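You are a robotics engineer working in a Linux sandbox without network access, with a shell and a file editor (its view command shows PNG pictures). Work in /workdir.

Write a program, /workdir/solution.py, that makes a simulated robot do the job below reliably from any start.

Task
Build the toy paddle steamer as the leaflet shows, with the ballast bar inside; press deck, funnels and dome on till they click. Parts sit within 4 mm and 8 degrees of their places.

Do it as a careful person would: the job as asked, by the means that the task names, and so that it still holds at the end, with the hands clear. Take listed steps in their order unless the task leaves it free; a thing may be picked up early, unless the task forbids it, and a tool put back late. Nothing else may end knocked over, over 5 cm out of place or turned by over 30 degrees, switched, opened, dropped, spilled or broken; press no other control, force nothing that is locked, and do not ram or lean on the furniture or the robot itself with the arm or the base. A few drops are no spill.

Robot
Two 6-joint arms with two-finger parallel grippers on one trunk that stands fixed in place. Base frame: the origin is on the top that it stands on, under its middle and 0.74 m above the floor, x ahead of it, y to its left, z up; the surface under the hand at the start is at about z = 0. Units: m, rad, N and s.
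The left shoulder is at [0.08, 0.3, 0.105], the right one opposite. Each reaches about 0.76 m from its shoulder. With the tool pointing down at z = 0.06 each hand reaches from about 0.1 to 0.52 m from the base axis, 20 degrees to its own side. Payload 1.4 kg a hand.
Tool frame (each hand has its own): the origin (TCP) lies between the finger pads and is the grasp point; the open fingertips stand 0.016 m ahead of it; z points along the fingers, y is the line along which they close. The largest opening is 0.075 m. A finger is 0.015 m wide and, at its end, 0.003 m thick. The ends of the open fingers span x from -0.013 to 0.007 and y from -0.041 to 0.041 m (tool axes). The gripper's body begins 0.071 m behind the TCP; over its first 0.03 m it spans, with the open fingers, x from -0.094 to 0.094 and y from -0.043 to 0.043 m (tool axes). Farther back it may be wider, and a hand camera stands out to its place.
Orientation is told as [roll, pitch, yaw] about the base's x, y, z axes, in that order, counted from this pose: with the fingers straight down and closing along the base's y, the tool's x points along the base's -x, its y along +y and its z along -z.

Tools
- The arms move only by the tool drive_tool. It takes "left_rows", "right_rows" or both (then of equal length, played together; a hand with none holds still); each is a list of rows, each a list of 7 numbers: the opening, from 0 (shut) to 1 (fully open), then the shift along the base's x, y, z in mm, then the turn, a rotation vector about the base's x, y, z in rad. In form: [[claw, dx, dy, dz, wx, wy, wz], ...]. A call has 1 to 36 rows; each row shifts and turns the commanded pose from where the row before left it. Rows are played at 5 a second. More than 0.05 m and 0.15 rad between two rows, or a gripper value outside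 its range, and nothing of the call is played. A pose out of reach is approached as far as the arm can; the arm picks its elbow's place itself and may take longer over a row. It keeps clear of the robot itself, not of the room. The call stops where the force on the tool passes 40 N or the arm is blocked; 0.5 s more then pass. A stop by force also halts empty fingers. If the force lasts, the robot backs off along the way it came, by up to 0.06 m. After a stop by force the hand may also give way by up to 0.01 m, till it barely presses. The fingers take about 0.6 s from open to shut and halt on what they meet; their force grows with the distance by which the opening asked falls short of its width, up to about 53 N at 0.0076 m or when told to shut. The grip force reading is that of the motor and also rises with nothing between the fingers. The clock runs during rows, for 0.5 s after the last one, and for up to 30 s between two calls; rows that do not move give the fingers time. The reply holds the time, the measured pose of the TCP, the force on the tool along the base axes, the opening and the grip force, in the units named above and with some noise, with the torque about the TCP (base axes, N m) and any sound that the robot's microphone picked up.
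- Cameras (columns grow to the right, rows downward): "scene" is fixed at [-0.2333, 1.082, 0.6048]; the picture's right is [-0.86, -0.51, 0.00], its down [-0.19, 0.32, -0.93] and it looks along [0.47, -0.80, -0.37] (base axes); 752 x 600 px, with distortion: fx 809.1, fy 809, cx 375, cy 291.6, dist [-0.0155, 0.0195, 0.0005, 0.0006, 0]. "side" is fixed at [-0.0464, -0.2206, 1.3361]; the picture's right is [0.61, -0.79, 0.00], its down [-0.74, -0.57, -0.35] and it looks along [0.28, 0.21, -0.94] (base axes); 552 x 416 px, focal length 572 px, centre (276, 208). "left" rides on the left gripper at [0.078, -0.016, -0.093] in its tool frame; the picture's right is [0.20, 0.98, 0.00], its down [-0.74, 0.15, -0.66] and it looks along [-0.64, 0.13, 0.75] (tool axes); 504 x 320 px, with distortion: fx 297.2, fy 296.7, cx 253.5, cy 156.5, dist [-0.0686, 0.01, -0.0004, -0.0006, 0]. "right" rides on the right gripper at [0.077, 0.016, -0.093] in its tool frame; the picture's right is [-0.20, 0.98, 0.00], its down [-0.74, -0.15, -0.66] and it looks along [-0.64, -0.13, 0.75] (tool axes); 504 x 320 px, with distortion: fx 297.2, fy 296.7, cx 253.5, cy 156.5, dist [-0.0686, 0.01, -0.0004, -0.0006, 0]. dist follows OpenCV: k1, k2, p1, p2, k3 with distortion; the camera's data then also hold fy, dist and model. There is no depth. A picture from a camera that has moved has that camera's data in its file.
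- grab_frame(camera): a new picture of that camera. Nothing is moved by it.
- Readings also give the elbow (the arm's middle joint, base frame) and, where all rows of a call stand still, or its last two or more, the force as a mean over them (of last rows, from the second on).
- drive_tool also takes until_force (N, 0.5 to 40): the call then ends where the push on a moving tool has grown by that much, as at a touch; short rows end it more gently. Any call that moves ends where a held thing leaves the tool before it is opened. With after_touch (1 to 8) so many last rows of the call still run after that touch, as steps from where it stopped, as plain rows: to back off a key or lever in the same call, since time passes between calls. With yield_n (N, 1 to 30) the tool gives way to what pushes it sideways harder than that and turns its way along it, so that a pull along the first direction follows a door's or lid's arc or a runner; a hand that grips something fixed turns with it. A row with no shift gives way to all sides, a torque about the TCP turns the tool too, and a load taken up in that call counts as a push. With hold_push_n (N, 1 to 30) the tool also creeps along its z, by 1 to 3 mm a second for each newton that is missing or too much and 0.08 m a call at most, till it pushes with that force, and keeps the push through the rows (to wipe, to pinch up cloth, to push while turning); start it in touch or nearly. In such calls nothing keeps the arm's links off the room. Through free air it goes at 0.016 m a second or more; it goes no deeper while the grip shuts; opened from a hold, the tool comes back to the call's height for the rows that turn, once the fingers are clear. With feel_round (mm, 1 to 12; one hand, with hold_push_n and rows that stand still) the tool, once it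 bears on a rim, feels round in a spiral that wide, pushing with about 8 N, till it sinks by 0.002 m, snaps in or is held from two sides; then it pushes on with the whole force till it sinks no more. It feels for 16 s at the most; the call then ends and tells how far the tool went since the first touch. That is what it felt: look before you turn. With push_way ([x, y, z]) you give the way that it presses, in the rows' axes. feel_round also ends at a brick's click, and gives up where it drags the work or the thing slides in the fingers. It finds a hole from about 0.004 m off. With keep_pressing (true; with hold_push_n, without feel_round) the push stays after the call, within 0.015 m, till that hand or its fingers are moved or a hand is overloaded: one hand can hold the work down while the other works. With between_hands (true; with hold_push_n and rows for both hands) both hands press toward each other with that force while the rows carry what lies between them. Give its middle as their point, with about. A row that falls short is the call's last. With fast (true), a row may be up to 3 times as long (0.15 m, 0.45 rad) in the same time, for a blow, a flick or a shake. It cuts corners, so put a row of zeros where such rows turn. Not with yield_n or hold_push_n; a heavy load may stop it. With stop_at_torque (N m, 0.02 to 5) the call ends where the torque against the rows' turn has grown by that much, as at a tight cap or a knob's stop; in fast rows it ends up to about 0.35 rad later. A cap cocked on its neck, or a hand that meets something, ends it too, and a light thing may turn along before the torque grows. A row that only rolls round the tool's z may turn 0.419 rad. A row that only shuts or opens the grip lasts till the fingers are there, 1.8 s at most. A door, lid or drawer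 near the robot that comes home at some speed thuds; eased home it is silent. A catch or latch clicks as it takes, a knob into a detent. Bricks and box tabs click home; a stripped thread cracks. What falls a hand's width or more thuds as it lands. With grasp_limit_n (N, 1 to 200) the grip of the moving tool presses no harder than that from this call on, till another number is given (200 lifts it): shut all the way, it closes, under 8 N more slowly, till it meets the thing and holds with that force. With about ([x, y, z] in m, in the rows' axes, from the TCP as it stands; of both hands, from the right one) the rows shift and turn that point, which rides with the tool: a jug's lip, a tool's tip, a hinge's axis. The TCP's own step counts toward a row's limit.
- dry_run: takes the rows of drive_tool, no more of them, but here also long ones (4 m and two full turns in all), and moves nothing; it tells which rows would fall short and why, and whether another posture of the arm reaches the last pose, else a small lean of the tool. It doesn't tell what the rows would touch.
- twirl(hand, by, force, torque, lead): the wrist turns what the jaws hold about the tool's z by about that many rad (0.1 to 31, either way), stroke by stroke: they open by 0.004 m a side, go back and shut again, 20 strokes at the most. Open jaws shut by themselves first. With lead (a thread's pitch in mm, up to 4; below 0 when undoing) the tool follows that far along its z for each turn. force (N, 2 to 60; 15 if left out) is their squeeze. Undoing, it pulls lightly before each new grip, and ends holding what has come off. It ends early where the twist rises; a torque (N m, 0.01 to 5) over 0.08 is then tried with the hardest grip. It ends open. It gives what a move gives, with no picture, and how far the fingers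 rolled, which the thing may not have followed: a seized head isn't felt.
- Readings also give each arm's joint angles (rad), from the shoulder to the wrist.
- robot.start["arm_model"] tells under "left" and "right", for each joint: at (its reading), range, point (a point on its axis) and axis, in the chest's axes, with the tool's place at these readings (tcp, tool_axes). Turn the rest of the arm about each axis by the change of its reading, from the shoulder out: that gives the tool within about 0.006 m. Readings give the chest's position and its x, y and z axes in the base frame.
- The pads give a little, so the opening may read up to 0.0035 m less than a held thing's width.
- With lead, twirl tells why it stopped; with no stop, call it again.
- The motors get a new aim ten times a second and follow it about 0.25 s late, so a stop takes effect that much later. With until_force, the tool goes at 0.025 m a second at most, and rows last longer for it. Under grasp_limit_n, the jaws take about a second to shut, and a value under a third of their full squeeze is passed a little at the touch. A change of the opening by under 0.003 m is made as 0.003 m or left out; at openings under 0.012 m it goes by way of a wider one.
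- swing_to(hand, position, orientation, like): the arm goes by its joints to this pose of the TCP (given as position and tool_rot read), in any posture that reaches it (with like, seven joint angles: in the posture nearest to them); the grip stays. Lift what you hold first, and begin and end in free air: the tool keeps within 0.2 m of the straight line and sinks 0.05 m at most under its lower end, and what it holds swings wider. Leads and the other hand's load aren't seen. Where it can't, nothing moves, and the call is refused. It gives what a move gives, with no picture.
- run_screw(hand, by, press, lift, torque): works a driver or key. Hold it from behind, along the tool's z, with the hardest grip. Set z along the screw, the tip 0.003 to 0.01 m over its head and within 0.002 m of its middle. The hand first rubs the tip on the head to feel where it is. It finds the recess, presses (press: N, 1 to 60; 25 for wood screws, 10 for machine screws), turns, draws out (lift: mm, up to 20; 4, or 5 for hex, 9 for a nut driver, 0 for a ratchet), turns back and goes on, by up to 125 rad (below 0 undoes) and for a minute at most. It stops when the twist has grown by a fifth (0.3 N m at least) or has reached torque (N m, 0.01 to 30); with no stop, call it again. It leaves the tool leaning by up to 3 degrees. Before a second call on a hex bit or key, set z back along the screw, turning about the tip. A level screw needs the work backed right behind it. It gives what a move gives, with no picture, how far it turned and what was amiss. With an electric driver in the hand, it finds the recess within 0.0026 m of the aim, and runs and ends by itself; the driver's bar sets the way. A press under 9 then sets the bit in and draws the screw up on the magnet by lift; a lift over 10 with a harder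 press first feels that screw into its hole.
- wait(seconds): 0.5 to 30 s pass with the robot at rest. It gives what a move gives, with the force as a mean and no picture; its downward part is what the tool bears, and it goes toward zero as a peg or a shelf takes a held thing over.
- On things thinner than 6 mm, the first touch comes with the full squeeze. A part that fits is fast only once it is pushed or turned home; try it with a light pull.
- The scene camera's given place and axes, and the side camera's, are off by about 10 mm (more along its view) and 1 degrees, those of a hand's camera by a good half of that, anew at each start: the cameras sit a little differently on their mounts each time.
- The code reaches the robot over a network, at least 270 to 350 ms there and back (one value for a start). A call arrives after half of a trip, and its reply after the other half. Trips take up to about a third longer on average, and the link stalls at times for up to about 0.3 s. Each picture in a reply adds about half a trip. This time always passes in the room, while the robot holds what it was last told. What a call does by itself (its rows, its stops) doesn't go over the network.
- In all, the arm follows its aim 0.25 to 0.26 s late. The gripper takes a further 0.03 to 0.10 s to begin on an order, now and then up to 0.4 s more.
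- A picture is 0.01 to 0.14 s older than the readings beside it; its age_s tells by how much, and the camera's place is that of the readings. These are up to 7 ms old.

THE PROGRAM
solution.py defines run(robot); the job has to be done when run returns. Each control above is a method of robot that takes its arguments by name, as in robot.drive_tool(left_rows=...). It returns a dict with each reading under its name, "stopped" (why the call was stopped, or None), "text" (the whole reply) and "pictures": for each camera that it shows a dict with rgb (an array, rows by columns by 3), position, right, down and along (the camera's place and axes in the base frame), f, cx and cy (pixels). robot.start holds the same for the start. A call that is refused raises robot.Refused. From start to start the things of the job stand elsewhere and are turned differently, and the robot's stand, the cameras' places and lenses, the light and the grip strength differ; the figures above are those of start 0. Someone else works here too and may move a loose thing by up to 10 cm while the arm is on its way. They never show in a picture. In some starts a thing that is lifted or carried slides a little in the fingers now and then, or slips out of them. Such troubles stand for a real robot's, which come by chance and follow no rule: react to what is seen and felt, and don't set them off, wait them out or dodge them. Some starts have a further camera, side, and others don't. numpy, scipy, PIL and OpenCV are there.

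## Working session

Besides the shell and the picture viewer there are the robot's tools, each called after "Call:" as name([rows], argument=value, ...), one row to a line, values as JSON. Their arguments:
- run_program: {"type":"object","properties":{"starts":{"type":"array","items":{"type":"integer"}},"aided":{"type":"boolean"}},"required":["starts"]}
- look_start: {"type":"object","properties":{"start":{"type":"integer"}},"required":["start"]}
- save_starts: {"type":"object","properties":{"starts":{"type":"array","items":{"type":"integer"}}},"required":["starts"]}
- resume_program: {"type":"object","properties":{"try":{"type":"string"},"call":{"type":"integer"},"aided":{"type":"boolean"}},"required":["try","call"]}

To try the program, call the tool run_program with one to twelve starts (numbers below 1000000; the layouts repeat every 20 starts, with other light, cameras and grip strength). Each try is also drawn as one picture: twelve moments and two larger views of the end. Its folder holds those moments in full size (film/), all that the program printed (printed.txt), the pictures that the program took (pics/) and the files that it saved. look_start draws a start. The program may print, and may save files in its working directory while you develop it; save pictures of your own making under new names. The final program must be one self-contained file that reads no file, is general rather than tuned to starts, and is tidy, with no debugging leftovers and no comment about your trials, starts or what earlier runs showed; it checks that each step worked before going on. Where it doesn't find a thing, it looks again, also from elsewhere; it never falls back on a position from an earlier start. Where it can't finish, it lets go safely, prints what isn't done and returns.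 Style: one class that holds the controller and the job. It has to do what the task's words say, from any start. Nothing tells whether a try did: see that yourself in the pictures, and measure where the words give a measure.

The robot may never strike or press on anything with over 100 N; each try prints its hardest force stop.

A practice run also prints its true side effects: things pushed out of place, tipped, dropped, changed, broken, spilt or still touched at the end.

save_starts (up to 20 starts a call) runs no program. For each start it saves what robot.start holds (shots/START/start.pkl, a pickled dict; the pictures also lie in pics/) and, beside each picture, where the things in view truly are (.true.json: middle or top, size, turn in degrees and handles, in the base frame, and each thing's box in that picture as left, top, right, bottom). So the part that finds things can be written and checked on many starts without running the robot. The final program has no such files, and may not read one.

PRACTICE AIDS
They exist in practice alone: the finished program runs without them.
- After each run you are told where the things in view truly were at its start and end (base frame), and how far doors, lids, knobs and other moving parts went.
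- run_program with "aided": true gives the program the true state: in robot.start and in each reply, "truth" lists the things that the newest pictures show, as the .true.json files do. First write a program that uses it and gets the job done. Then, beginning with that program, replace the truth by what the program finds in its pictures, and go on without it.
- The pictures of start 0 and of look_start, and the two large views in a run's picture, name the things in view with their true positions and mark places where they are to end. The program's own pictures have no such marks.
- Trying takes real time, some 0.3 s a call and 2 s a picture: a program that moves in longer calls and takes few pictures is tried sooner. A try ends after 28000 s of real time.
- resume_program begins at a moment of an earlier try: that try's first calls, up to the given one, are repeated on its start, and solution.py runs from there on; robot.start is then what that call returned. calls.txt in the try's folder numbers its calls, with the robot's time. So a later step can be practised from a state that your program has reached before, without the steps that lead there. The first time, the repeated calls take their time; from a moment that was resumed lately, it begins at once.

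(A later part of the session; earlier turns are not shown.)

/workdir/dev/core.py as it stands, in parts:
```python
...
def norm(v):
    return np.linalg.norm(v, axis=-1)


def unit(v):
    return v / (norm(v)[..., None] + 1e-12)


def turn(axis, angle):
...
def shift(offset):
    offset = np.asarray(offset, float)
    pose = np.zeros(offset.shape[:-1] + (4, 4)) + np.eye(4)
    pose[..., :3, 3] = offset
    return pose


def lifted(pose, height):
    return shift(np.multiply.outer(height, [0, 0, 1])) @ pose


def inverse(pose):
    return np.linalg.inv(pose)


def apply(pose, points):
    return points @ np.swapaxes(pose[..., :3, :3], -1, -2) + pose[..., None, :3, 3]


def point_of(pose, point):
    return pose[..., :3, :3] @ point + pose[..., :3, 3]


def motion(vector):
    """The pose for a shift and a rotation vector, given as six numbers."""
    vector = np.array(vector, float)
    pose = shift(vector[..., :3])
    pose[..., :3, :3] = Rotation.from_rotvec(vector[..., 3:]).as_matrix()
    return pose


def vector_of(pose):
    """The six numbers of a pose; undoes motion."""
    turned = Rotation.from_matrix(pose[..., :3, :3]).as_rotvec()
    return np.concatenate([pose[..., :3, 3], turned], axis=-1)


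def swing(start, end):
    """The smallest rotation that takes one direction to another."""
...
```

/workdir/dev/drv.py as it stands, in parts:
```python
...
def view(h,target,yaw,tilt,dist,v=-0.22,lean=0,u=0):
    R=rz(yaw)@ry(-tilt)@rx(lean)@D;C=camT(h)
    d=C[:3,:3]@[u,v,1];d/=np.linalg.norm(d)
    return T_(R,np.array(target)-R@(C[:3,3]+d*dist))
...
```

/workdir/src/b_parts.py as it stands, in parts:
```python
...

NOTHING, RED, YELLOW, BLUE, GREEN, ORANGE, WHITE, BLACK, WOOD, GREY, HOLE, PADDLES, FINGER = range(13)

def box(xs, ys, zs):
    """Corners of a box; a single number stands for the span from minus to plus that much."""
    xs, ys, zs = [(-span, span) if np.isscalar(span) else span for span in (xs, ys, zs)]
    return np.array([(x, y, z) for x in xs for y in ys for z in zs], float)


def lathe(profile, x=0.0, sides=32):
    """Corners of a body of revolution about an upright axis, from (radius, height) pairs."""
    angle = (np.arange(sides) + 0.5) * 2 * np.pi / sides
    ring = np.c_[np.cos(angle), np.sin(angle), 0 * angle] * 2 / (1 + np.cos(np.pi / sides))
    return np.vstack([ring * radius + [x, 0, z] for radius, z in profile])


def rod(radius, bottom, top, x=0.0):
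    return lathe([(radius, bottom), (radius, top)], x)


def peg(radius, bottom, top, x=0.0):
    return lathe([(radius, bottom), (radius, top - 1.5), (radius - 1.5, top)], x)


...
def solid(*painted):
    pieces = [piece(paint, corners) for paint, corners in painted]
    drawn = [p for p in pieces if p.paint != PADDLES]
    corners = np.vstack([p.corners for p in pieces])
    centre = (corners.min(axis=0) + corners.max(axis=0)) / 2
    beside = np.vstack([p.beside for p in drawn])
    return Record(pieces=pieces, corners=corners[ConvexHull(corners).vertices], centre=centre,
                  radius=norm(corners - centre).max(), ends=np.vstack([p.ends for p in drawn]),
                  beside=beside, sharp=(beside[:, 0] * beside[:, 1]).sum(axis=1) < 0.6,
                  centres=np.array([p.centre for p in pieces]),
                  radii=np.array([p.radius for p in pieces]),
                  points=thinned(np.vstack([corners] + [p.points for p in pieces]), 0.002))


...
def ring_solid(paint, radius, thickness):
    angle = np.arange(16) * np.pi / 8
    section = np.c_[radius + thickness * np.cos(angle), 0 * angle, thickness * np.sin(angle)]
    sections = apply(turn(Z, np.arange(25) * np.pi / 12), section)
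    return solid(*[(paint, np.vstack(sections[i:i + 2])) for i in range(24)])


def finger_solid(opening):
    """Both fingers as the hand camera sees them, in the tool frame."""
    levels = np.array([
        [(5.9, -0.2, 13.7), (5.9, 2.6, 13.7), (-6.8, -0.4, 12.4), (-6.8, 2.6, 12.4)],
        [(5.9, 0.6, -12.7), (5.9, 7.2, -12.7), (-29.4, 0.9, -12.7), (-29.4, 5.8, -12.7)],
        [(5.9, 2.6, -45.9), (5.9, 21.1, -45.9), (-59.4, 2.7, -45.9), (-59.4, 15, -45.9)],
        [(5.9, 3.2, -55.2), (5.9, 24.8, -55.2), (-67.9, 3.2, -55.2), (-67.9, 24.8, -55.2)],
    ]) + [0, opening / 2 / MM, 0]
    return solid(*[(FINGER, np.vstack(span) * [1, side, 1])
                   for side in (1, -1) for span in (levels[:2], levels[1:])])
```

View /workdir/v/b.png

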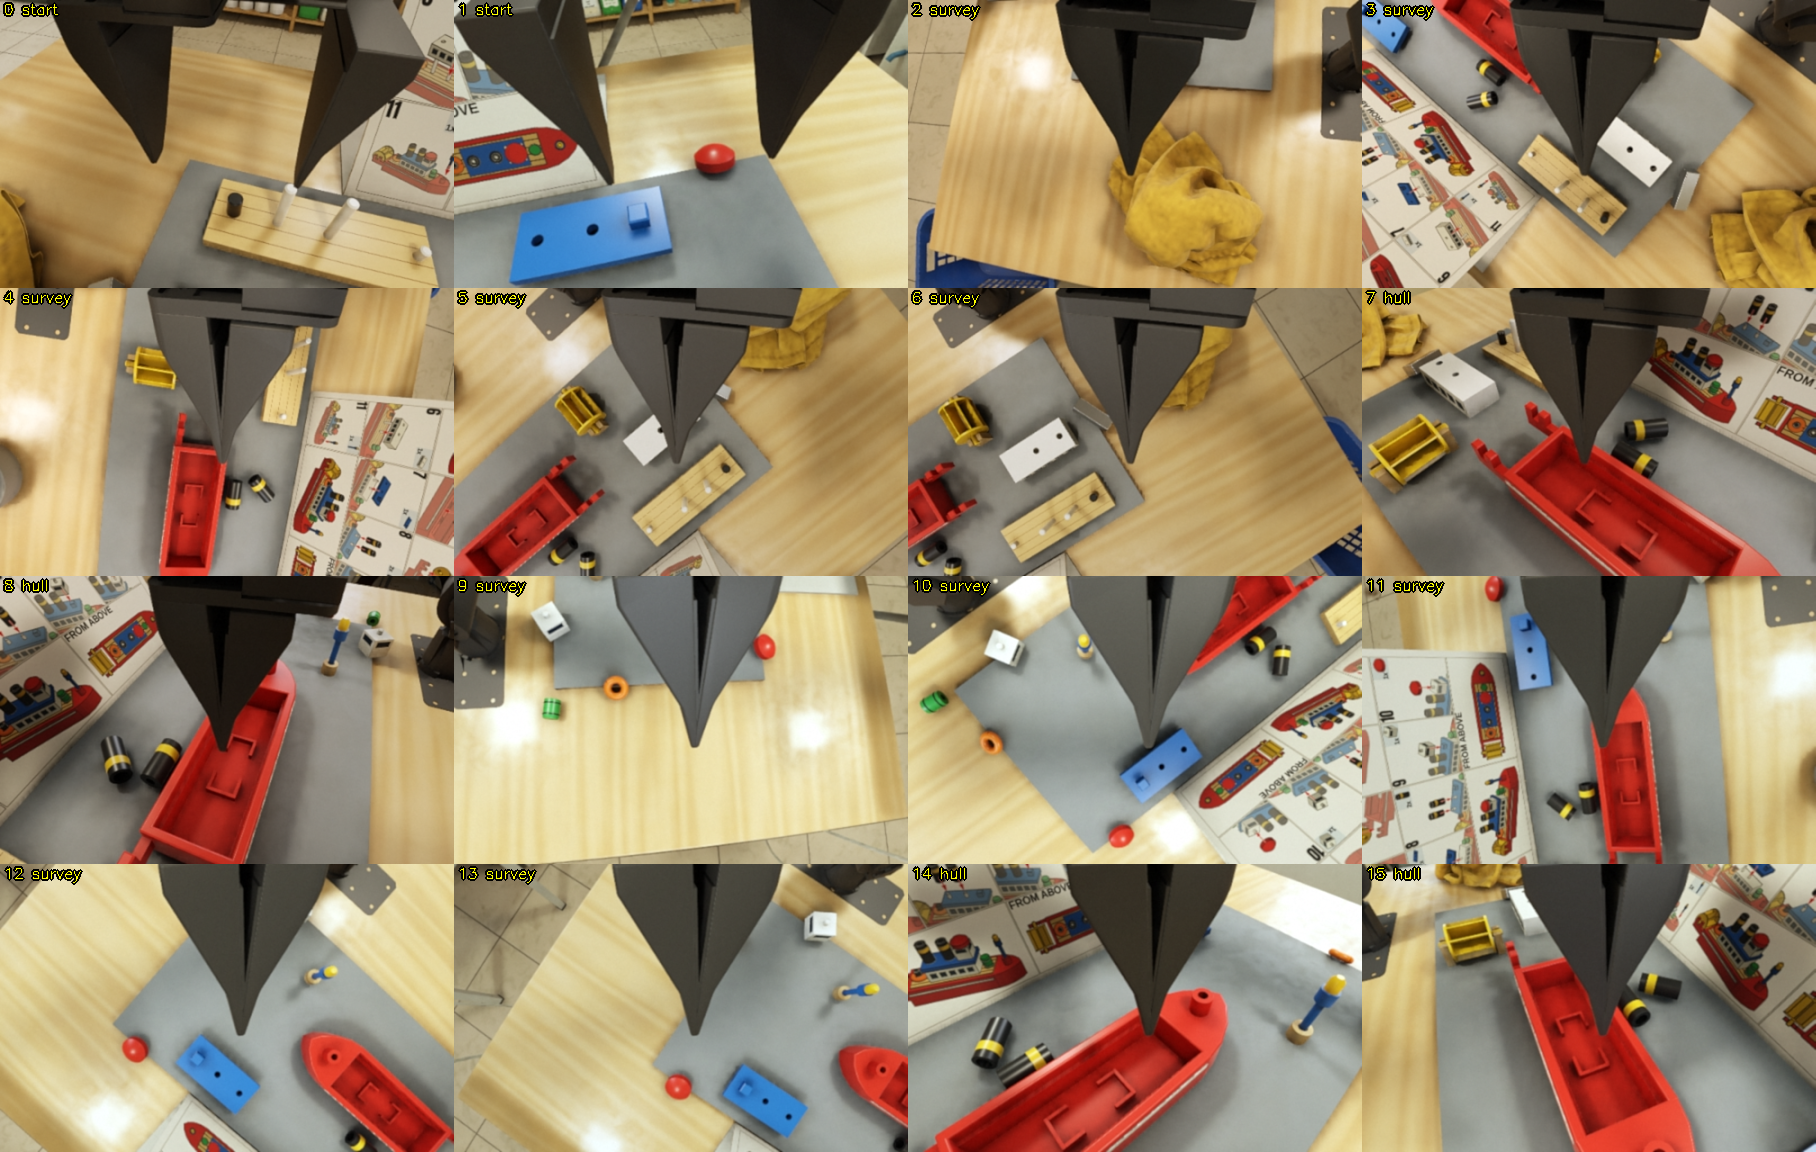

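View /workdir/v/a.png

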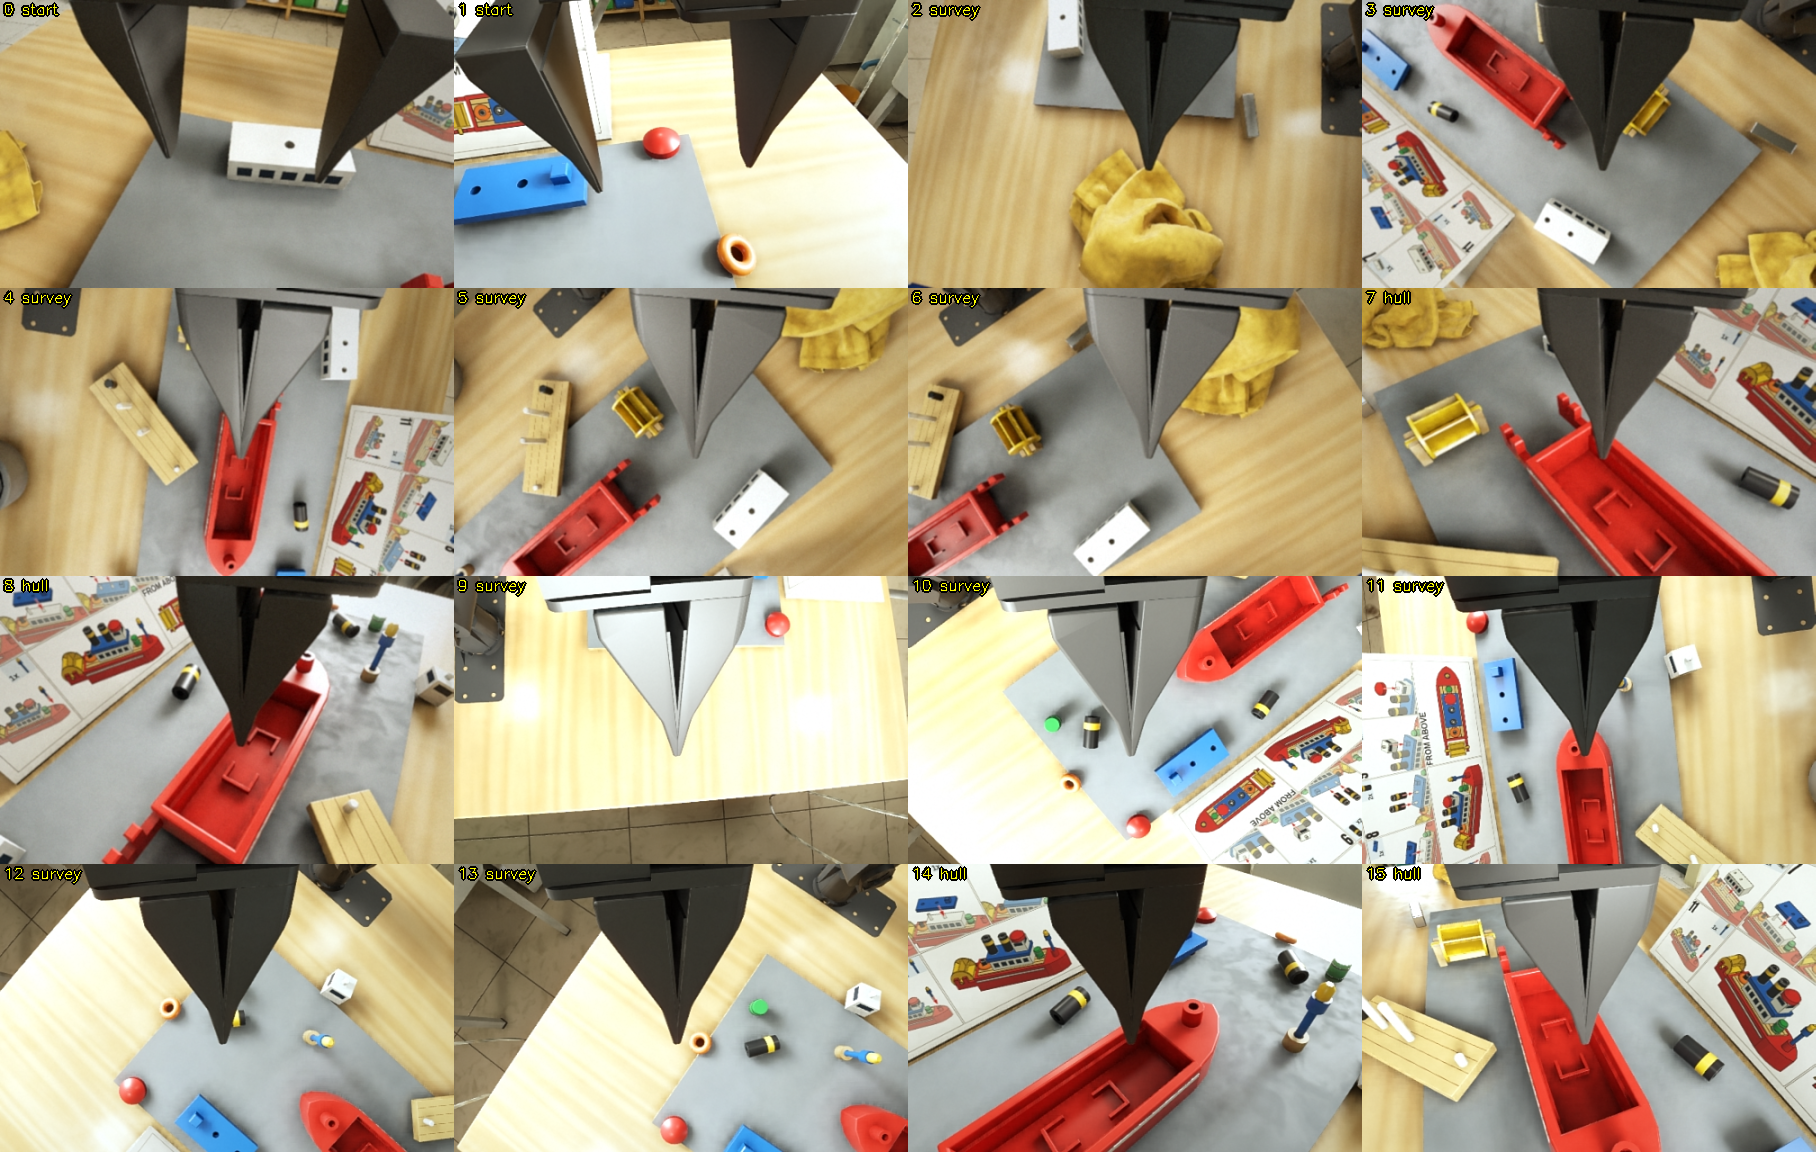

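```bash
cd /workdir && python3 - <<'EOF'
import re
s=open('src/b_parts.py').read()
s=s.replace("NOTHING, RED, YELLOW, BLUE, GREEN, ORANGE, WHITE, BLACK, WOOD, GREY, HOLE, PADDLES, FINGER = range(13)",
"# A piece that is painted BULK takes up room and hides other things, but its edges are not used.\nNOTHING, RED, YELLOW, BLUE, GREEN, ORANGE, WHITE, BLACK, WOOD, GREY, HOLE, FINGER, BULK = range(13)")
s=s.replace("PADDLES","BULK")
s=s.replace("""    drawn = [p for p in pieces if p.paint != BULK]
""","""    drawn = [p for p in pieces if p.paint != BULK]
""")
s=s.replace("""                  radii=np.array([p.radius for p in pieces]),
""","""                  radii=np.array([p.radius for p in pieces]), sketches={},
""")
s=s.replace("""    return solid(*[(FINGER, np.vstack(span) * [1, side, 1])
                   for side in (1, -1) for span in (levels[:2], levels[1:])])
""","""    return solid((BULK, box((-94, 8), 48, (-100, -54))),
                 *[(FINGER, np.vstack(span) * [1, side, 1])
                   for side in (1, -1) for span in (levels[:2], levels[1:])])
""")
open('src/b_parts.py','w').write(s)
EOF
cat > src/c_kit.py <<'EOF'
# ---------------------------------------------------------------------------------------------
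# The kit: what each part looks like, how it may lie, where it is gripped and where it belongs
# ---------------------------------------------------------------------------------------------

UPRIGHT, UPSIDE_DOWN = np.eye(4), turn(X, HALF)
ON_SIDE, ON_OTHER_SIDE = turn(X, QUARTER), turn(X, -QUARTER)
ROUND = turn(Z, np.arange(24) * np.pi / 12)
ROUND_EITHER_WAY = np.vstack([ROUND, ROUND @ UPSIDE_DOWN])
BOARD_TOP = 0.009
BOARD_HALF = np.array([0.15, 0.36])


def grip(centre, width, closing=UPRIGHT, short=0.0, cost=0.0):
    """The jaws close along the y axis of `closing`, with the pads `short` mm before `centre`."""
    return Record(frame=shift(np.multiply(centre, MM)) @ closing, width=width * MM,
                  short=short * MM, cost=cost)


def item(name, shape, rests=(UPRIGHT,), usual=1, twins=(UPRIGHT,), grips=(), carrier=None,
         seat=(0, 0, 0), depth=0.0, clicks=False, stand=None):
    """One thing of the job.

    rests: the ways it can lie, of which the first `usual` are looked for first
    twins: the turns that leave it looking the same
    carrier, seat, depth: the part that takes it, its place there, and how far it sinks into it
    stand: the holder in which it is handed out
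    """
    return Record(name=name, shape=shape, rests=np.array(rests), usual=usual, twins=np.array(twins),
                  grips=grips, carrier=carrier, seat=shift(np.multiply(seat, MM)), depth=depth * MM,
                  clicks=clicks, stand=stand)


def leaflet_steps():
    """The loose parts in the order in which the leaflet puts them on."""
    along_x, along_z = turn(Z, QUARTER), ON_SIDE
    any_face = [UPRIGHT, UPSIDE_DOWN, ON_SIDE, ON_OTHER_SIDE]

    ballast = item(
        "ballast bar", solid((GREY, box(29.8, 9.8, 7.8))), [UPRIGHT, ON_SIDE], 2,
        twins=[UPRIGHT] + [turn(axis, HALF) for axis in (X, Y, Z)],
        grips=[grip((0, 0, 0), 20, short=1), grip((0, 0, 0), 60, along_x, cost=0.5),
               grip((0, 0, 0), 16, along_z)],
        carrier="hull", seat=(0, 0, 13.8), depth=6.6)

    wheel = item(
        "paddle wheel",
        solid((YELLOW, rod(24, 23, 26)), (YELLOW, rod(24, -26, -23)), (YELLOW, rod(4, -39.7, 39.7)),
              (BULK, rod(21, -23, 23))),
        [ON_SIDE, turn(X, 0.6)], twins=ROUND_EITHER_WAY,
        grips=[grip((0, 0, 0), 52, along_z, short=17), grip((0, 0, 24), 48, cost=1)],
        carrier="hull", seat=(-124.1, 0, 33.5), depth=13.2,
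        stand=solid(*[(WOOD, box(15, (side * 28.5, side * 37), (0, 31))) for side in (1, -1)]))
    wheel.seat = wheel.seat @ ON_SIDE

    deck = item(
        "deck",
        solid((WOOD, box(86, 29, (0, 11))), (BLACK, peg(5.7, 11, 31.2, -69.2)),
              (WHITE, peg(3.9, 11, 60.7, -34)), (WHITE, peg(3.9, 11, 60.7, 6)),
              (WHITE, peg(3.9, 11, 23.3, 74.2))), any_face,
        grips=[grip((6, 0, 40), 7.8, closing) for closing in ROUND[:12:2]]
        + [grip((0, 0, 5.5), 58, short=2.5, cost=1)],
        carrier="hull", seat=(0, 0, 27), depth=10, clicks=True)

    lifebuoy = item(
        "lifebuoy", ring_solid(ORANGE, 11.6, 5.1), twins=ROUND_EITHER_WAY,
        grips=[grip((0, 0, 0), 33.4, short=0.7)], carrier="deck", seat=(-69.2, 0, 16.1), depth=18)

    barrel = item(
        "barrel",
        solid((GREEN, rod(10, 0, 26)), (BLACK, rod(10.2, 5.3, 7.1)), (BLACK, rod(10.2, 18.8, 20.6)),
              (HOLE, rod(4.4, -0.05, 5))), [UPRIGHT, ON_SIDE, UPSIDE_DOWN], 2, ROUND,
        grips=[grip((0, 0, 14), 20.4), grip((0, 0, 20), 20.4, cost=0.3)],
        carrier="deck", seat=(74.2, 0, 11), depth=12.5)

    cabin = item(
        "cabin",
        solid((WHITE, box(52, 23, (0, 27.8))), *[(HOLE, rod(4.3, -0.05, 27.85, x)) for x in (-39, 1)],
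              *[(BLACK, box((x - 6.4, x + 6.4), 23.2, (7.8, 19.6))) for x in range(-38, 39, 19)]),
        [UPRIGHT, ON_SIDE, ON_OTHER_SIDE],
        grips=[grip((0, 0, 14), 46), grip((0, 0, 14), 28, along_z)]
        + [grip((x, 0, 14), 46, cost=0.7) for x in (-25, 25)],
        carrier="deck", seat=(5, 0, 11), depth=50)

    roof = item(
        "roof",
        solid((BLUE, box(55, 26, (0, 9))), *[(HOLE, rod(4.25, -0.05, 9.05, x)) for x in (-39, 1)],
              (BLUE, np.vstack([box((29.1, 42.9), 6.9, (9, 19.3)), box((30.6, 41.4), 5.4, (20.8,))]))),
        any_face[:2],
        grips=[grip((0, 0, 4.5), 52)] + [grip((x, 0, 4.5), 52, cost=0.7) for x in (-25, 25)],
        carrier="deck", seat=(5, 0, 39), depth=22, stand=solid((WOOD, box(48, 18, (0, 9.5)))))

    funnel = solid((BLACK, rod(10.9, 0, 43.8)), (YELLOW, rod(11.05, 26.8, 36)),
                   (HOLE, rod(4.2, -0.05, 5)))
    funnels = [item(name, funnel, [ON_SIDE, UPRIGHT, UPSIDE_DOWN], 1, ROUND,
                    grips=[grip((0, 0, 24), 22), grip((0, 0, 33), 22, cost=0.2)],
                    carrier="deck", seat=(x, 0, 48), depth=13, clicks=True)
               for name, x in [("rear funnel", -34), ("front funnel", 6)]]

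    wheelhouse = item(
        "wheelhouse",
        solid((WHITE, box(15.9, 15.9, (0, 29.8))), (WHITE, peg(3.9, 29.8, 37.8)),
              (BLACK, box(11, 16.1, (17.3, 26.1))), (BLACK, box(16.1, 11, (17.3, 26.1))),
              (HOLE, box(7.5, 7.5, (-0.05, 5)))), [UPRIGHT, ON_SIDE, UPSIDE_DOWN], twins=ROUND[::6],
        grips=[grip((0, 0, 16), 32)], carrier="roof", seat=(36, 0, 9), depth=12)

    dome = item(
        "dome",
        solid((RED, lathe([(18.9, 0), (18.9, 8.2), (13.5, 13), (7, 16.1), (1, 18.3)])),
              (HOLE, rod(4.3, -0.05, 5))), any_face[:2], twins=ROUND,
        grips=[grip((0, 0, 5), 38, short=0.8)],
        carrier="wheelhouse", seat=(0, 0, 30), depth=8, clicks=True)

    mast = item(
        "mast",
        solid((BLUE, rod(3.7, 0, 52.6)), (BLUE, rod(7.7, 52.6, 65.6)),
              (YELLOW, lathe([(6, 65.6), (6, 75.1), (3, 79.8)]))),
        [UPRIGHT, turn(X, QUARTER - 0.075)], twins=ROUND,
        grips=[grip((0, 0, 59), 15.4)], carrier="hull", seat=(118, 0, 37.7), depth=18,
        stand=solid((WOOD, rod(10, 0, 15.4))))

    return [ballast, wheel, deck, lifebuoy, barrel, cabin, roof, *funnels, wheelhouse, dome, mast]


EOF
cat > src/d_vision.py <<'EOF'
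# ---------------------------------------------------------------------------------------------
# Seeing: solid models are matched to the edges and colours of a picture
# ---------------------------------------------------------------------------------------------

DIRECTIONS = 8          # edges are sorted into so many directions
FAINT = 4.0             # grey levels per pixel at which an edge counts half
UNSEEN = 0.3            # what a point scores where it is hidden or outside the picture
FEWEST_POINTS = 12      # an outline with fewer points is not matched
SCATTER = np.random.default_rng(0).normal(size=(600, 6))


def ramp(value, low, high):
    return np.clip((value - low) / (high - low), 0, 1)


def paint_maps(rgb):
    """For each paint, how well every pixel agrees with it, from 0 to 1."""
    hue, colour, value = cv2.split(cv2.cvtColor(np.clip(rgb, 1, 255), cv2.COLOR_RGB2HSV))
    light = value / np.median(value)
    colour = colour * value / (value + 10)

    def tint(middle, width, pale, strong):
        off = np.abs((hue - middle + 180) % 360 - 180)
        return ramp(off, width + 8, width) * ramp(colour, pale, strong)

    maps = np.ones((BULK + 1, *value.shape), np.float32)
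    maps[RED] = tint(0, 12, 0.2, 0.4)
    maps[ORANGE] = tint(22, 12, 0.35, 0.6)
    maps[YELLOW] = tint(51, 10, 0.3, 0.55)
    maps[GREEN] = tint(130, 40, 0.12, 0.3)
    maps[BLUE] = tint(212, 20, 0.2, 0.4)
    maps[WOOD] = tint(44, 16, 0.08, 0.2)
    maps[GREY] = ramp(colour, 0.45, 0.25)
    maps[WHITE] = ramp(colour, 0.45, 0.25) * ramp(light, 0.3, 0.6)
    maps[BLACK] = ramp(light, 0.95, 0.6)
    maps[HOLE] = ramp(light, 1.2, 0.8)
    maps[NOTHING] = 1 - 0.7 * maps[[RED, GREEN, BLUE]].max(axis=0)
    return 0.1 + 0.9 * maps


def edge_strength(across, along):
    """From the squared slopes of the picture across and along a line: is there an edge?"""
    return across / (across + 3 * along + FAINT**2)


def prepare(picture):
    """A picture without its lens distortion, with its slopes, edges and paints."""
    focal = np.array([picture["f"], picture.get("fy", picture["f"])])
    middle = np.array([picture["cx"], picture["cy"]])
    lens = np.vstack([np.c_[np.diag(focal), middle], [0, 0, 1]])
    size = picture["rgb"].shape[1::-1]
    bent = cv2.initUndistortRectifyMap(lens, np.array(picture.get("dist", [0] * 5), float), None,
                                       lens, size, cv2.CV_32FC1)
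    rgb = cv2.remap(np.float32(picture["rgb"]), *bent, cv2.INTER_CUBIC,
                    borderMode=cv2.BORDER_REPLICATE)
    rgb = cv2.GaussianBlur(rgb, (0, 0), 0.6)
    tones = rgb @ np.float32([[0.3, 0.59, 0.11], [0.35, -0.29, -0.06], [-0.12, -0.23, 0.35]]).T
    right, down = [cv2.Scharr(tones, -1, *order, scale=1 / 32) for order in ((1, 0), (0, 1))]
    products = np.stack([(a * b).sum(axis=2) for a, b in ((right, right), (right, down), (down, down))])
    angle = np.arange(DIRECTIONS, dtype=np.float32) * np.pi / DIRECTIONS
    across = np.tensordot(np.c_[np.cos(angle)**2, np.sin(2 * angle), np.sin(angle)**2], products, 1)
    return Record(rgb=rgb, focal=focal, middle=middle, size=np.array(size), slopes=(right, down),
                  edges=edge_strength(across, np.roll(across, DIRECTIONS // 2, axis=0)),
                  paints=paint_maps(rgb), widened={})


def project(view, points):
    return points[..., :2] / np.maximum(points[..., 2:], 0.01) * view.focal + view.middle


def rays_of(view, pixels):
    return np.c_[(pixels - view.middle) / view.focal, np.ones(len(pixels))]


def inside(view, pixels, margin=3):
    return ((pixels > margin) & (pixels < view.size - 1 - margin)).all(axis=-1)


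def cells_of(view, pixels):
    """Flat indices of pixels; those outside the picture land on its border."""
    column = np.clip(pixels[..., 0] + 0.5, 0, view.size[0] - 1).astype(np.int32)
    row = np.clip(pixels[..., 1] + 0.5, 0, view.size[1] - 1).astype(np.int32)
    return row * int(view.size[0]) + column


def look_up(maps, layers, cells):
    return maps.take(cells + layers * maps[0].size)


def cast(scene, rays):
    """Where rays from the camera meet a list of (solid, pose): depth, paint, normal and which."""
    depth, normal = np.full(len(rays), 9.0), np.zeros((len(rays), 3))
    paint, owner = np.full(len(rays), NOTHING), np.full(len(rays), -1)
    ways = unit(rays)
    for number, (shape, pose) in enumerate(scene):
        centres = apply(pose, shape.centres)
        near = (centres**2).sum(axis=1)[:, None] - (centres @ ways.T)**2 < shape.radii[:, None]**2
        eye, local = -pose[:3, 3] @ pose[:3, :3], rays @ pose[:3, :3]
        for index in np.flatnonzero(near.any(axis=1)):
            planes, some = shape.pieces[index].planes, np.flatnonzero(near[index])
            facing = local[some] @ planes[:, :3].T + 1e-12
            far = -(planes[:, :3] @ eye + planes[:, 3]) / facing
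            entries = np.where(facing < 0, far, -9)
            entry, leave = entries.max(axis=1), np.where(facing > 0, far, 9).min(axis=1)
            hit = (entry > 0) & (entry < leave) & (entry < depth[some])
            some = some[hit]
            depth[some], paint[some], owner[some] = entry[hit], shape.pieces[index].paint, number
            normal[some] = planes[entries[hit].argmax(axis=1), :3] @ pose[:3, :3].T
    return depth, paint, normal, owner


def outline(view, shape, pose, others=(), step=3.0):
    """Points on the edges of a solid that the camera can see, `step` pixels apart."""
    eye = -pose[:3, 3] @ pose[:3, :3]
    facing = np.einsum("eki,ei->ek", shape.beside, eye - shape.ends[:, 0]) > 0
    ends = shape.ends[(facing[:, 0] != facing[:, 1]) | (shape.sharp & facing[:, 0])]
    lengths = norm(np.diff(project(view, apply(pose, ends)), axis=1)[:, 0]).clip(1e-9, 900)
    marks = np.r_[0, np.cumsum(lengths)]
    along = np.arange(step / 2, marks[-1], step)
    edge = np.searchsorted(marks, along) - 1
    tangents = ends[edge, 1] - ends[edge, 0]
    points = ends[edge, 0] + tangents * ((along - marks[edge]) / lengths[edge])[:, None]
    placed = apply(pose, points)
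    shown = inside(view, project(view, placed)) & (placed[:, 2] > 0.03)
    points, tangents, distance = points[shown], unit(tangents[shown]), placed[shown, 2]
    pixels, normals = pixels_and_normals(view, pose, points, tangents)

    probes = np.vstack([pixels + normals * offset for offset in (0, -0.6, 0.6, -2.5, 2.5)])
    depth, paint, normal, owner = [found.reshape(5, len(points), *found.shape[1:])
                                   for found in cast([(shape, pose), *others], rays_of(view, probes))]
    folded = (normal[1] * normal[2]).sum(axis=1) < 0.8
    painted = paint[1] != paint[2]
    hidden = (depth[0] < distance - 0.0003) | ((owner > 0) & (depth < distance - 0.003)).any(axis=0)
    keep = (painted | folded | (np.abs(depth[1] - depth[2]) > 0.004)) & ~hidden
    broad = paint[1:3] == paint[3:]
    weights = np.where(painted, 1, 0.4) * np.where(broad.all(axis=0), 1, 0.4)
    return Record(points=points[keep], tangents=tangents[keep], pixels=pixels[keep],
                  normals=normals[keep], paints=np.where(broad, paint[1:3], BULK)[:, keep],
                  weights=weights[keep])


def pixels_and_normals(view, pose, points, tangents):
    pixels = project(view, apply(pose, points))
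    along = unit(project(view, apply(pose, points + tangents * 1e-4)) - pixels)
    return pixels, along[..., ::-1] * [-1, 1]


def pixel_slopes(view, pose, line):
    """How far each outline point moves across its edge with each of the pose's six numbers."""
    placed = apply(pose, line.points)
    sideways = line.normals * view.focal / placed[:, 2:]
    away = -(sideways * placed[:, :2]).sum(axis=1) / placed[:, 2]
    slopes = np.c_[sideways, away] @ pose[:3, :3]
    return np.c_[slopes, np.cross(line.points, slopes)]


def support(view, line, pixels, normals, slack, free=None):
    """For many placings of an outline, the share of it with fitting edges and paints close by."""
    slack = 1 if slack < 2 else 3 if slack < 5 else 7
    if slack not in view.widened:
        disc = cv2.getStructuringElement(cv2.MORPH_ELLIPSE, (2 * slack + 1,) * 2)
        view.widened[slack] = np.stack([cv2.blur(cv2.dilate(np.uint8(255 * layer), disc), disc.shape)
                                        for layer in (*view.paints, *view.edges.clip(0, 1))])
    maps, cells = view.widened[slack], cells_of(view, pixels)
    direction = np.round(np.arctan2(normals[:, 1], normals[:, 0]) * DIRECTIONS / np.pi).astype(int)
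    score = np.float32(255.0**-3)
    for layers in (*line.paints, len(view.paints) + direction % DIRECTIONS):
        score = score * look_up(maps, layers, cells)
    shown = inside(view, pixels) if free is None else free.take(cells)
    return np.where(shown, score, UNSEEN) @ line.weights / line.weights.sum()


def rough_match(view, line, pose, covariance, doubt):
    """Tries many poses that the covariance allows, closing in on the best of them."""
    some = slice(None, None, len(line.points) // 120 + 1)
    few = Record(paints=line.paints[:, some], weights=line.weights[some])
    root = np.linalg.cholesky(covariance)
    best = np.zeros((1, 6))
    for scale in (1.2, 0.5, 0.2):
        tried = np.vstack([best, np.resize(best, SCATTER.shape) + scale * SCATTER])
        pixels = project(view, apply(pose @ motion(tried @ root.T), line.points[some]))
        score = 60 * support(view, few, pixels, line.normals[some], doubt * scale / 2)
        best = tried[np.argsort((tried**2).sum(axis=1) / 2 - score)[:12]]
    return pose @ motion(root @ best[0])


def edges_near(view, line, reach):
    """The strongest edges on a short line across each outline point: offsets and strengths."""
    offsets = np.arange(-reach - 1, reach + 2)
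    pixels = np.float32(line.pixels[:, None] + line.normals[:, None] * offsets[:, None])
    right, down = [cv2.remap(slope, pixels, None, cv2.INTER_CUBIC) for slope in view.slopes]
    cos, sin = line.normals.T[:, :, None, None]
    across, along = norm(cos * right + sin * down), norm(cos * down - sin * right)
    before, here, after = across[:, :-2], across[:, 1:-1], across[:, 2:]
    strength = edge_strength(here**2, along[:, 1:-1]**2) * ((here > before) & (here >= after))
    places = offsets[1:-1] + ((before - after) / np.minimum(before - 2 * here + after, -1e-6) / 2).clip(-1, 1)
    for paints, side in zip(line.paints, (-2, 2)):
        beside = line.pixels[:, None] + line.normals[:, None] * (places[..., None] + side)
        strength = strength * look_up(view.paints, paints[:, None], cells_of(view, beside))
    strength = strength * np.sqrt(here / ((here * strength).max(axis=1, keepdims=True) + 1e-6)).clip(0, 1)
    best = np.argsort(-strength, axis=1)[:, :3]
    return np.take_along_axis(places, best, 1), np.take_along_axis(strength, best, 1)


def match(view, shape, pose, covariance, others):
    """Fits a solid to a picture, from an expected pose in the camera's frame and its covariance.

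    Gives the pose, what the picture tells about it (an information matrix), how far it is from
    the expected one, the length of the outline and the share of it that was found; or None if
    too little of the solid is in sight.
    """
    line = outline(view, shape, pose, others)
    if len(line.points) < FEWEST_POINTS:
        return None
    slopes = pixel_slopes(view, pose, line)
    doubt = np.sqrt(((slopes @ covariance) * slopes).sum(axis=1).mean())
    fitted = rough_match(view, line, pose, covariance, doubt) if doubt > 1.5 else pose
    stiffness, undo = inverse(covariance), inverse(pose)
    for width in [5.0] * int(doubt > 8) + [2.5, 1.3]:
        if fitted is not pose:
            line = outline(view, shape, fitted, others)
        if len(line.points) < FEWEST_POINTS:
            return None
        places, strengths = edges_near(view, line, int(2 * width + 1))
        for blur in width * np.array([1, 0.9, 0.8, 0.7, 0.6]):
            moved = project(view, apply(fitted, line.points)) - line.pixels
            misses = places - (moved * line.normals).sum(axis=1)[:, None]
            shares = strengths * np.exp(-0.5 * (misses / blur)**2)
            found = shares.sum(axis=1)
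            slopes = pixel_slopes(view, fitted, line)
            weighted = slopes.T * (0.5 / blur * line.weights / (found + 0.15))
            information = (weighted * found) @ slopes
            pull = weighted @ (shares * misses).sum(axis=1) - stiffness @ vector_of(undo @ fitted)
            fitted = fitted @ motion(np.linalg.solve(information + stiffness, pull))
    change, length = vector_of(undo @ fitted), line.weights.sum()
    return Record(pose=fitted, information=information, surprise=change @ stiffness @ change,
                  length=length, share=found.clip(0, 1) @ line.weights / length)


def free_pixels(view, scene):
    """A mask of the pixels that none of the solids covers, without the picture's border."""
    covered = np.zeros(view.size[::-1], np.uint8)
    for shape, pose in scene:
        for part in shape.pieces:
            pixels = project(view, apply(pose, part.corners)).round().astype(np.int32)
            cv2.fillConvexPoly(covered, cv2.convexHull(pixels), 1)
    return cv2.dilate(covered, np.ones((5, 5)), borderValue=1) == 0


def sketch(view, shape, pose):
    """A coarse outline of a solid as seen from about that side; these are kept for later."""
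    side = tuple(np.round(5 * unit(-pose[:3, 3] @ pose[:3, :3] - shape.centre)).astype(int))
    if side not in shape.sketches:
        facing = (shift([0, 0, shape.radius * view.focal[0] / 50])
                  @ swing(unit(np.array(side)), np.array([0, 0, -1])) @ shift(-shape.centre))
        step = len(outline(view, shape, facing).points) / 20
        shape.sketches[side] = outline(view, shape, facing, step=step)
    return shape.sketches[side]


def resting(shape, rest):
    """The pose of a solid that lies that way on the plane z = 0, over the origin."""
    centre = point_of(rest, shape.centre)
    return shift([-centre[0], -centre[1], -apply(rest, shape.corners)[:, 2].min()]) @ rest


def headings(thing, rest, count):
    """Turns about the vertical, a full circle in `count` steps, but only those that differ."""
    same = np.sum((rest @ thing.twins @ rest.T)[:, 2, 2] > 0.999)
    return turn(Z, np.arange(max(count // same, 1)) * 2 * np.pi / count)


def guesses(view, thing, rests, free, allowed, floor=BOARD_TOP):
    """Slides a thing's outline over a picture, in every heading; gives (score, pose) pairs.

    `free` masks the pixels that no known thing covers; `allowed` tells of places on the floor
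    whether the thing may be there.
    """
    shape, eye, to_camera = thing.shape, view.camera[:3, 3], inverse(view.camera)
    slack = 0.07 * shape.radius * view.focal[0] / max(eye[2] - floor, 0.1)
    stride = int(np.clip(slack + 1.5, 2, 6))
    reach = np.ones((int(8 * slack) + 3,) * 2, np.uint8)
    painted = cv2.dilate(np.uint8(free & (view.paints[shape.pieces[0].paint] > 0.7)), reach)
    edged = cv2.dilate(np.uint8(free & (view.edges.max(axis=0) > 0.7)), reach, iterations=3)
    seeds = np.argwhere((painted & edged & free)[::stride, ::stride])[:, ::-1] * stride
    rays = rays_of(view, seeds) @ view.camera[:3, :3].T
    seeds, rays = seeds[rays[:, 2] < -0.3], rays[rays[:, 2] < -0.3]
    found = []
    for rest in rests:
        lying = headings(thing, rest, 36) @ lifted(resting(shape, rest), floor)
        height = point_of(lying[0], shape.centre)[2]
        places = (eye + rays * (height - eye[2]) / rays[:, 2:]) * [1, 1, 0]
        tiles = np.where(allowed(places), (seeds // 80) @ [1, 100], -1)
        for tile in np.unique(tiles[tiles >= 0]):
            some = np.flatnonzero(tiles == tile)
            middle = some[np.argmin(norm(seeds[some] - seeds[some].mean(axis=0)))]
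            steps = np.float32(seeds[some] - seeds[middle])[:, None]
            for pose in lying:
                seen = to_camera @ shift(places[middle]) @ pose
                line = sketch(view, shape, seen)
                pixels, normals = pixels_and_normals(view, seen, line.points, line.tangents)
                scores = support(view, line, np.float32(pixels) + steps, normals, slack, free)
                found.append((scores.max(), shift(places[some[scores.argmax()]]) @ pose))
    return found


def gap(thing, one, other):
    """How far a thing's corners are apart in two poses, at most, with its best twin."""
    corners = thing.shape.corners[::len(thing.shape.corners) // 24 + 1]
    return norm(apply(one @ thing.twins, corners) - apply(other, corners)).max(axis=1).min()


EOF
```

```text
(no output)
```

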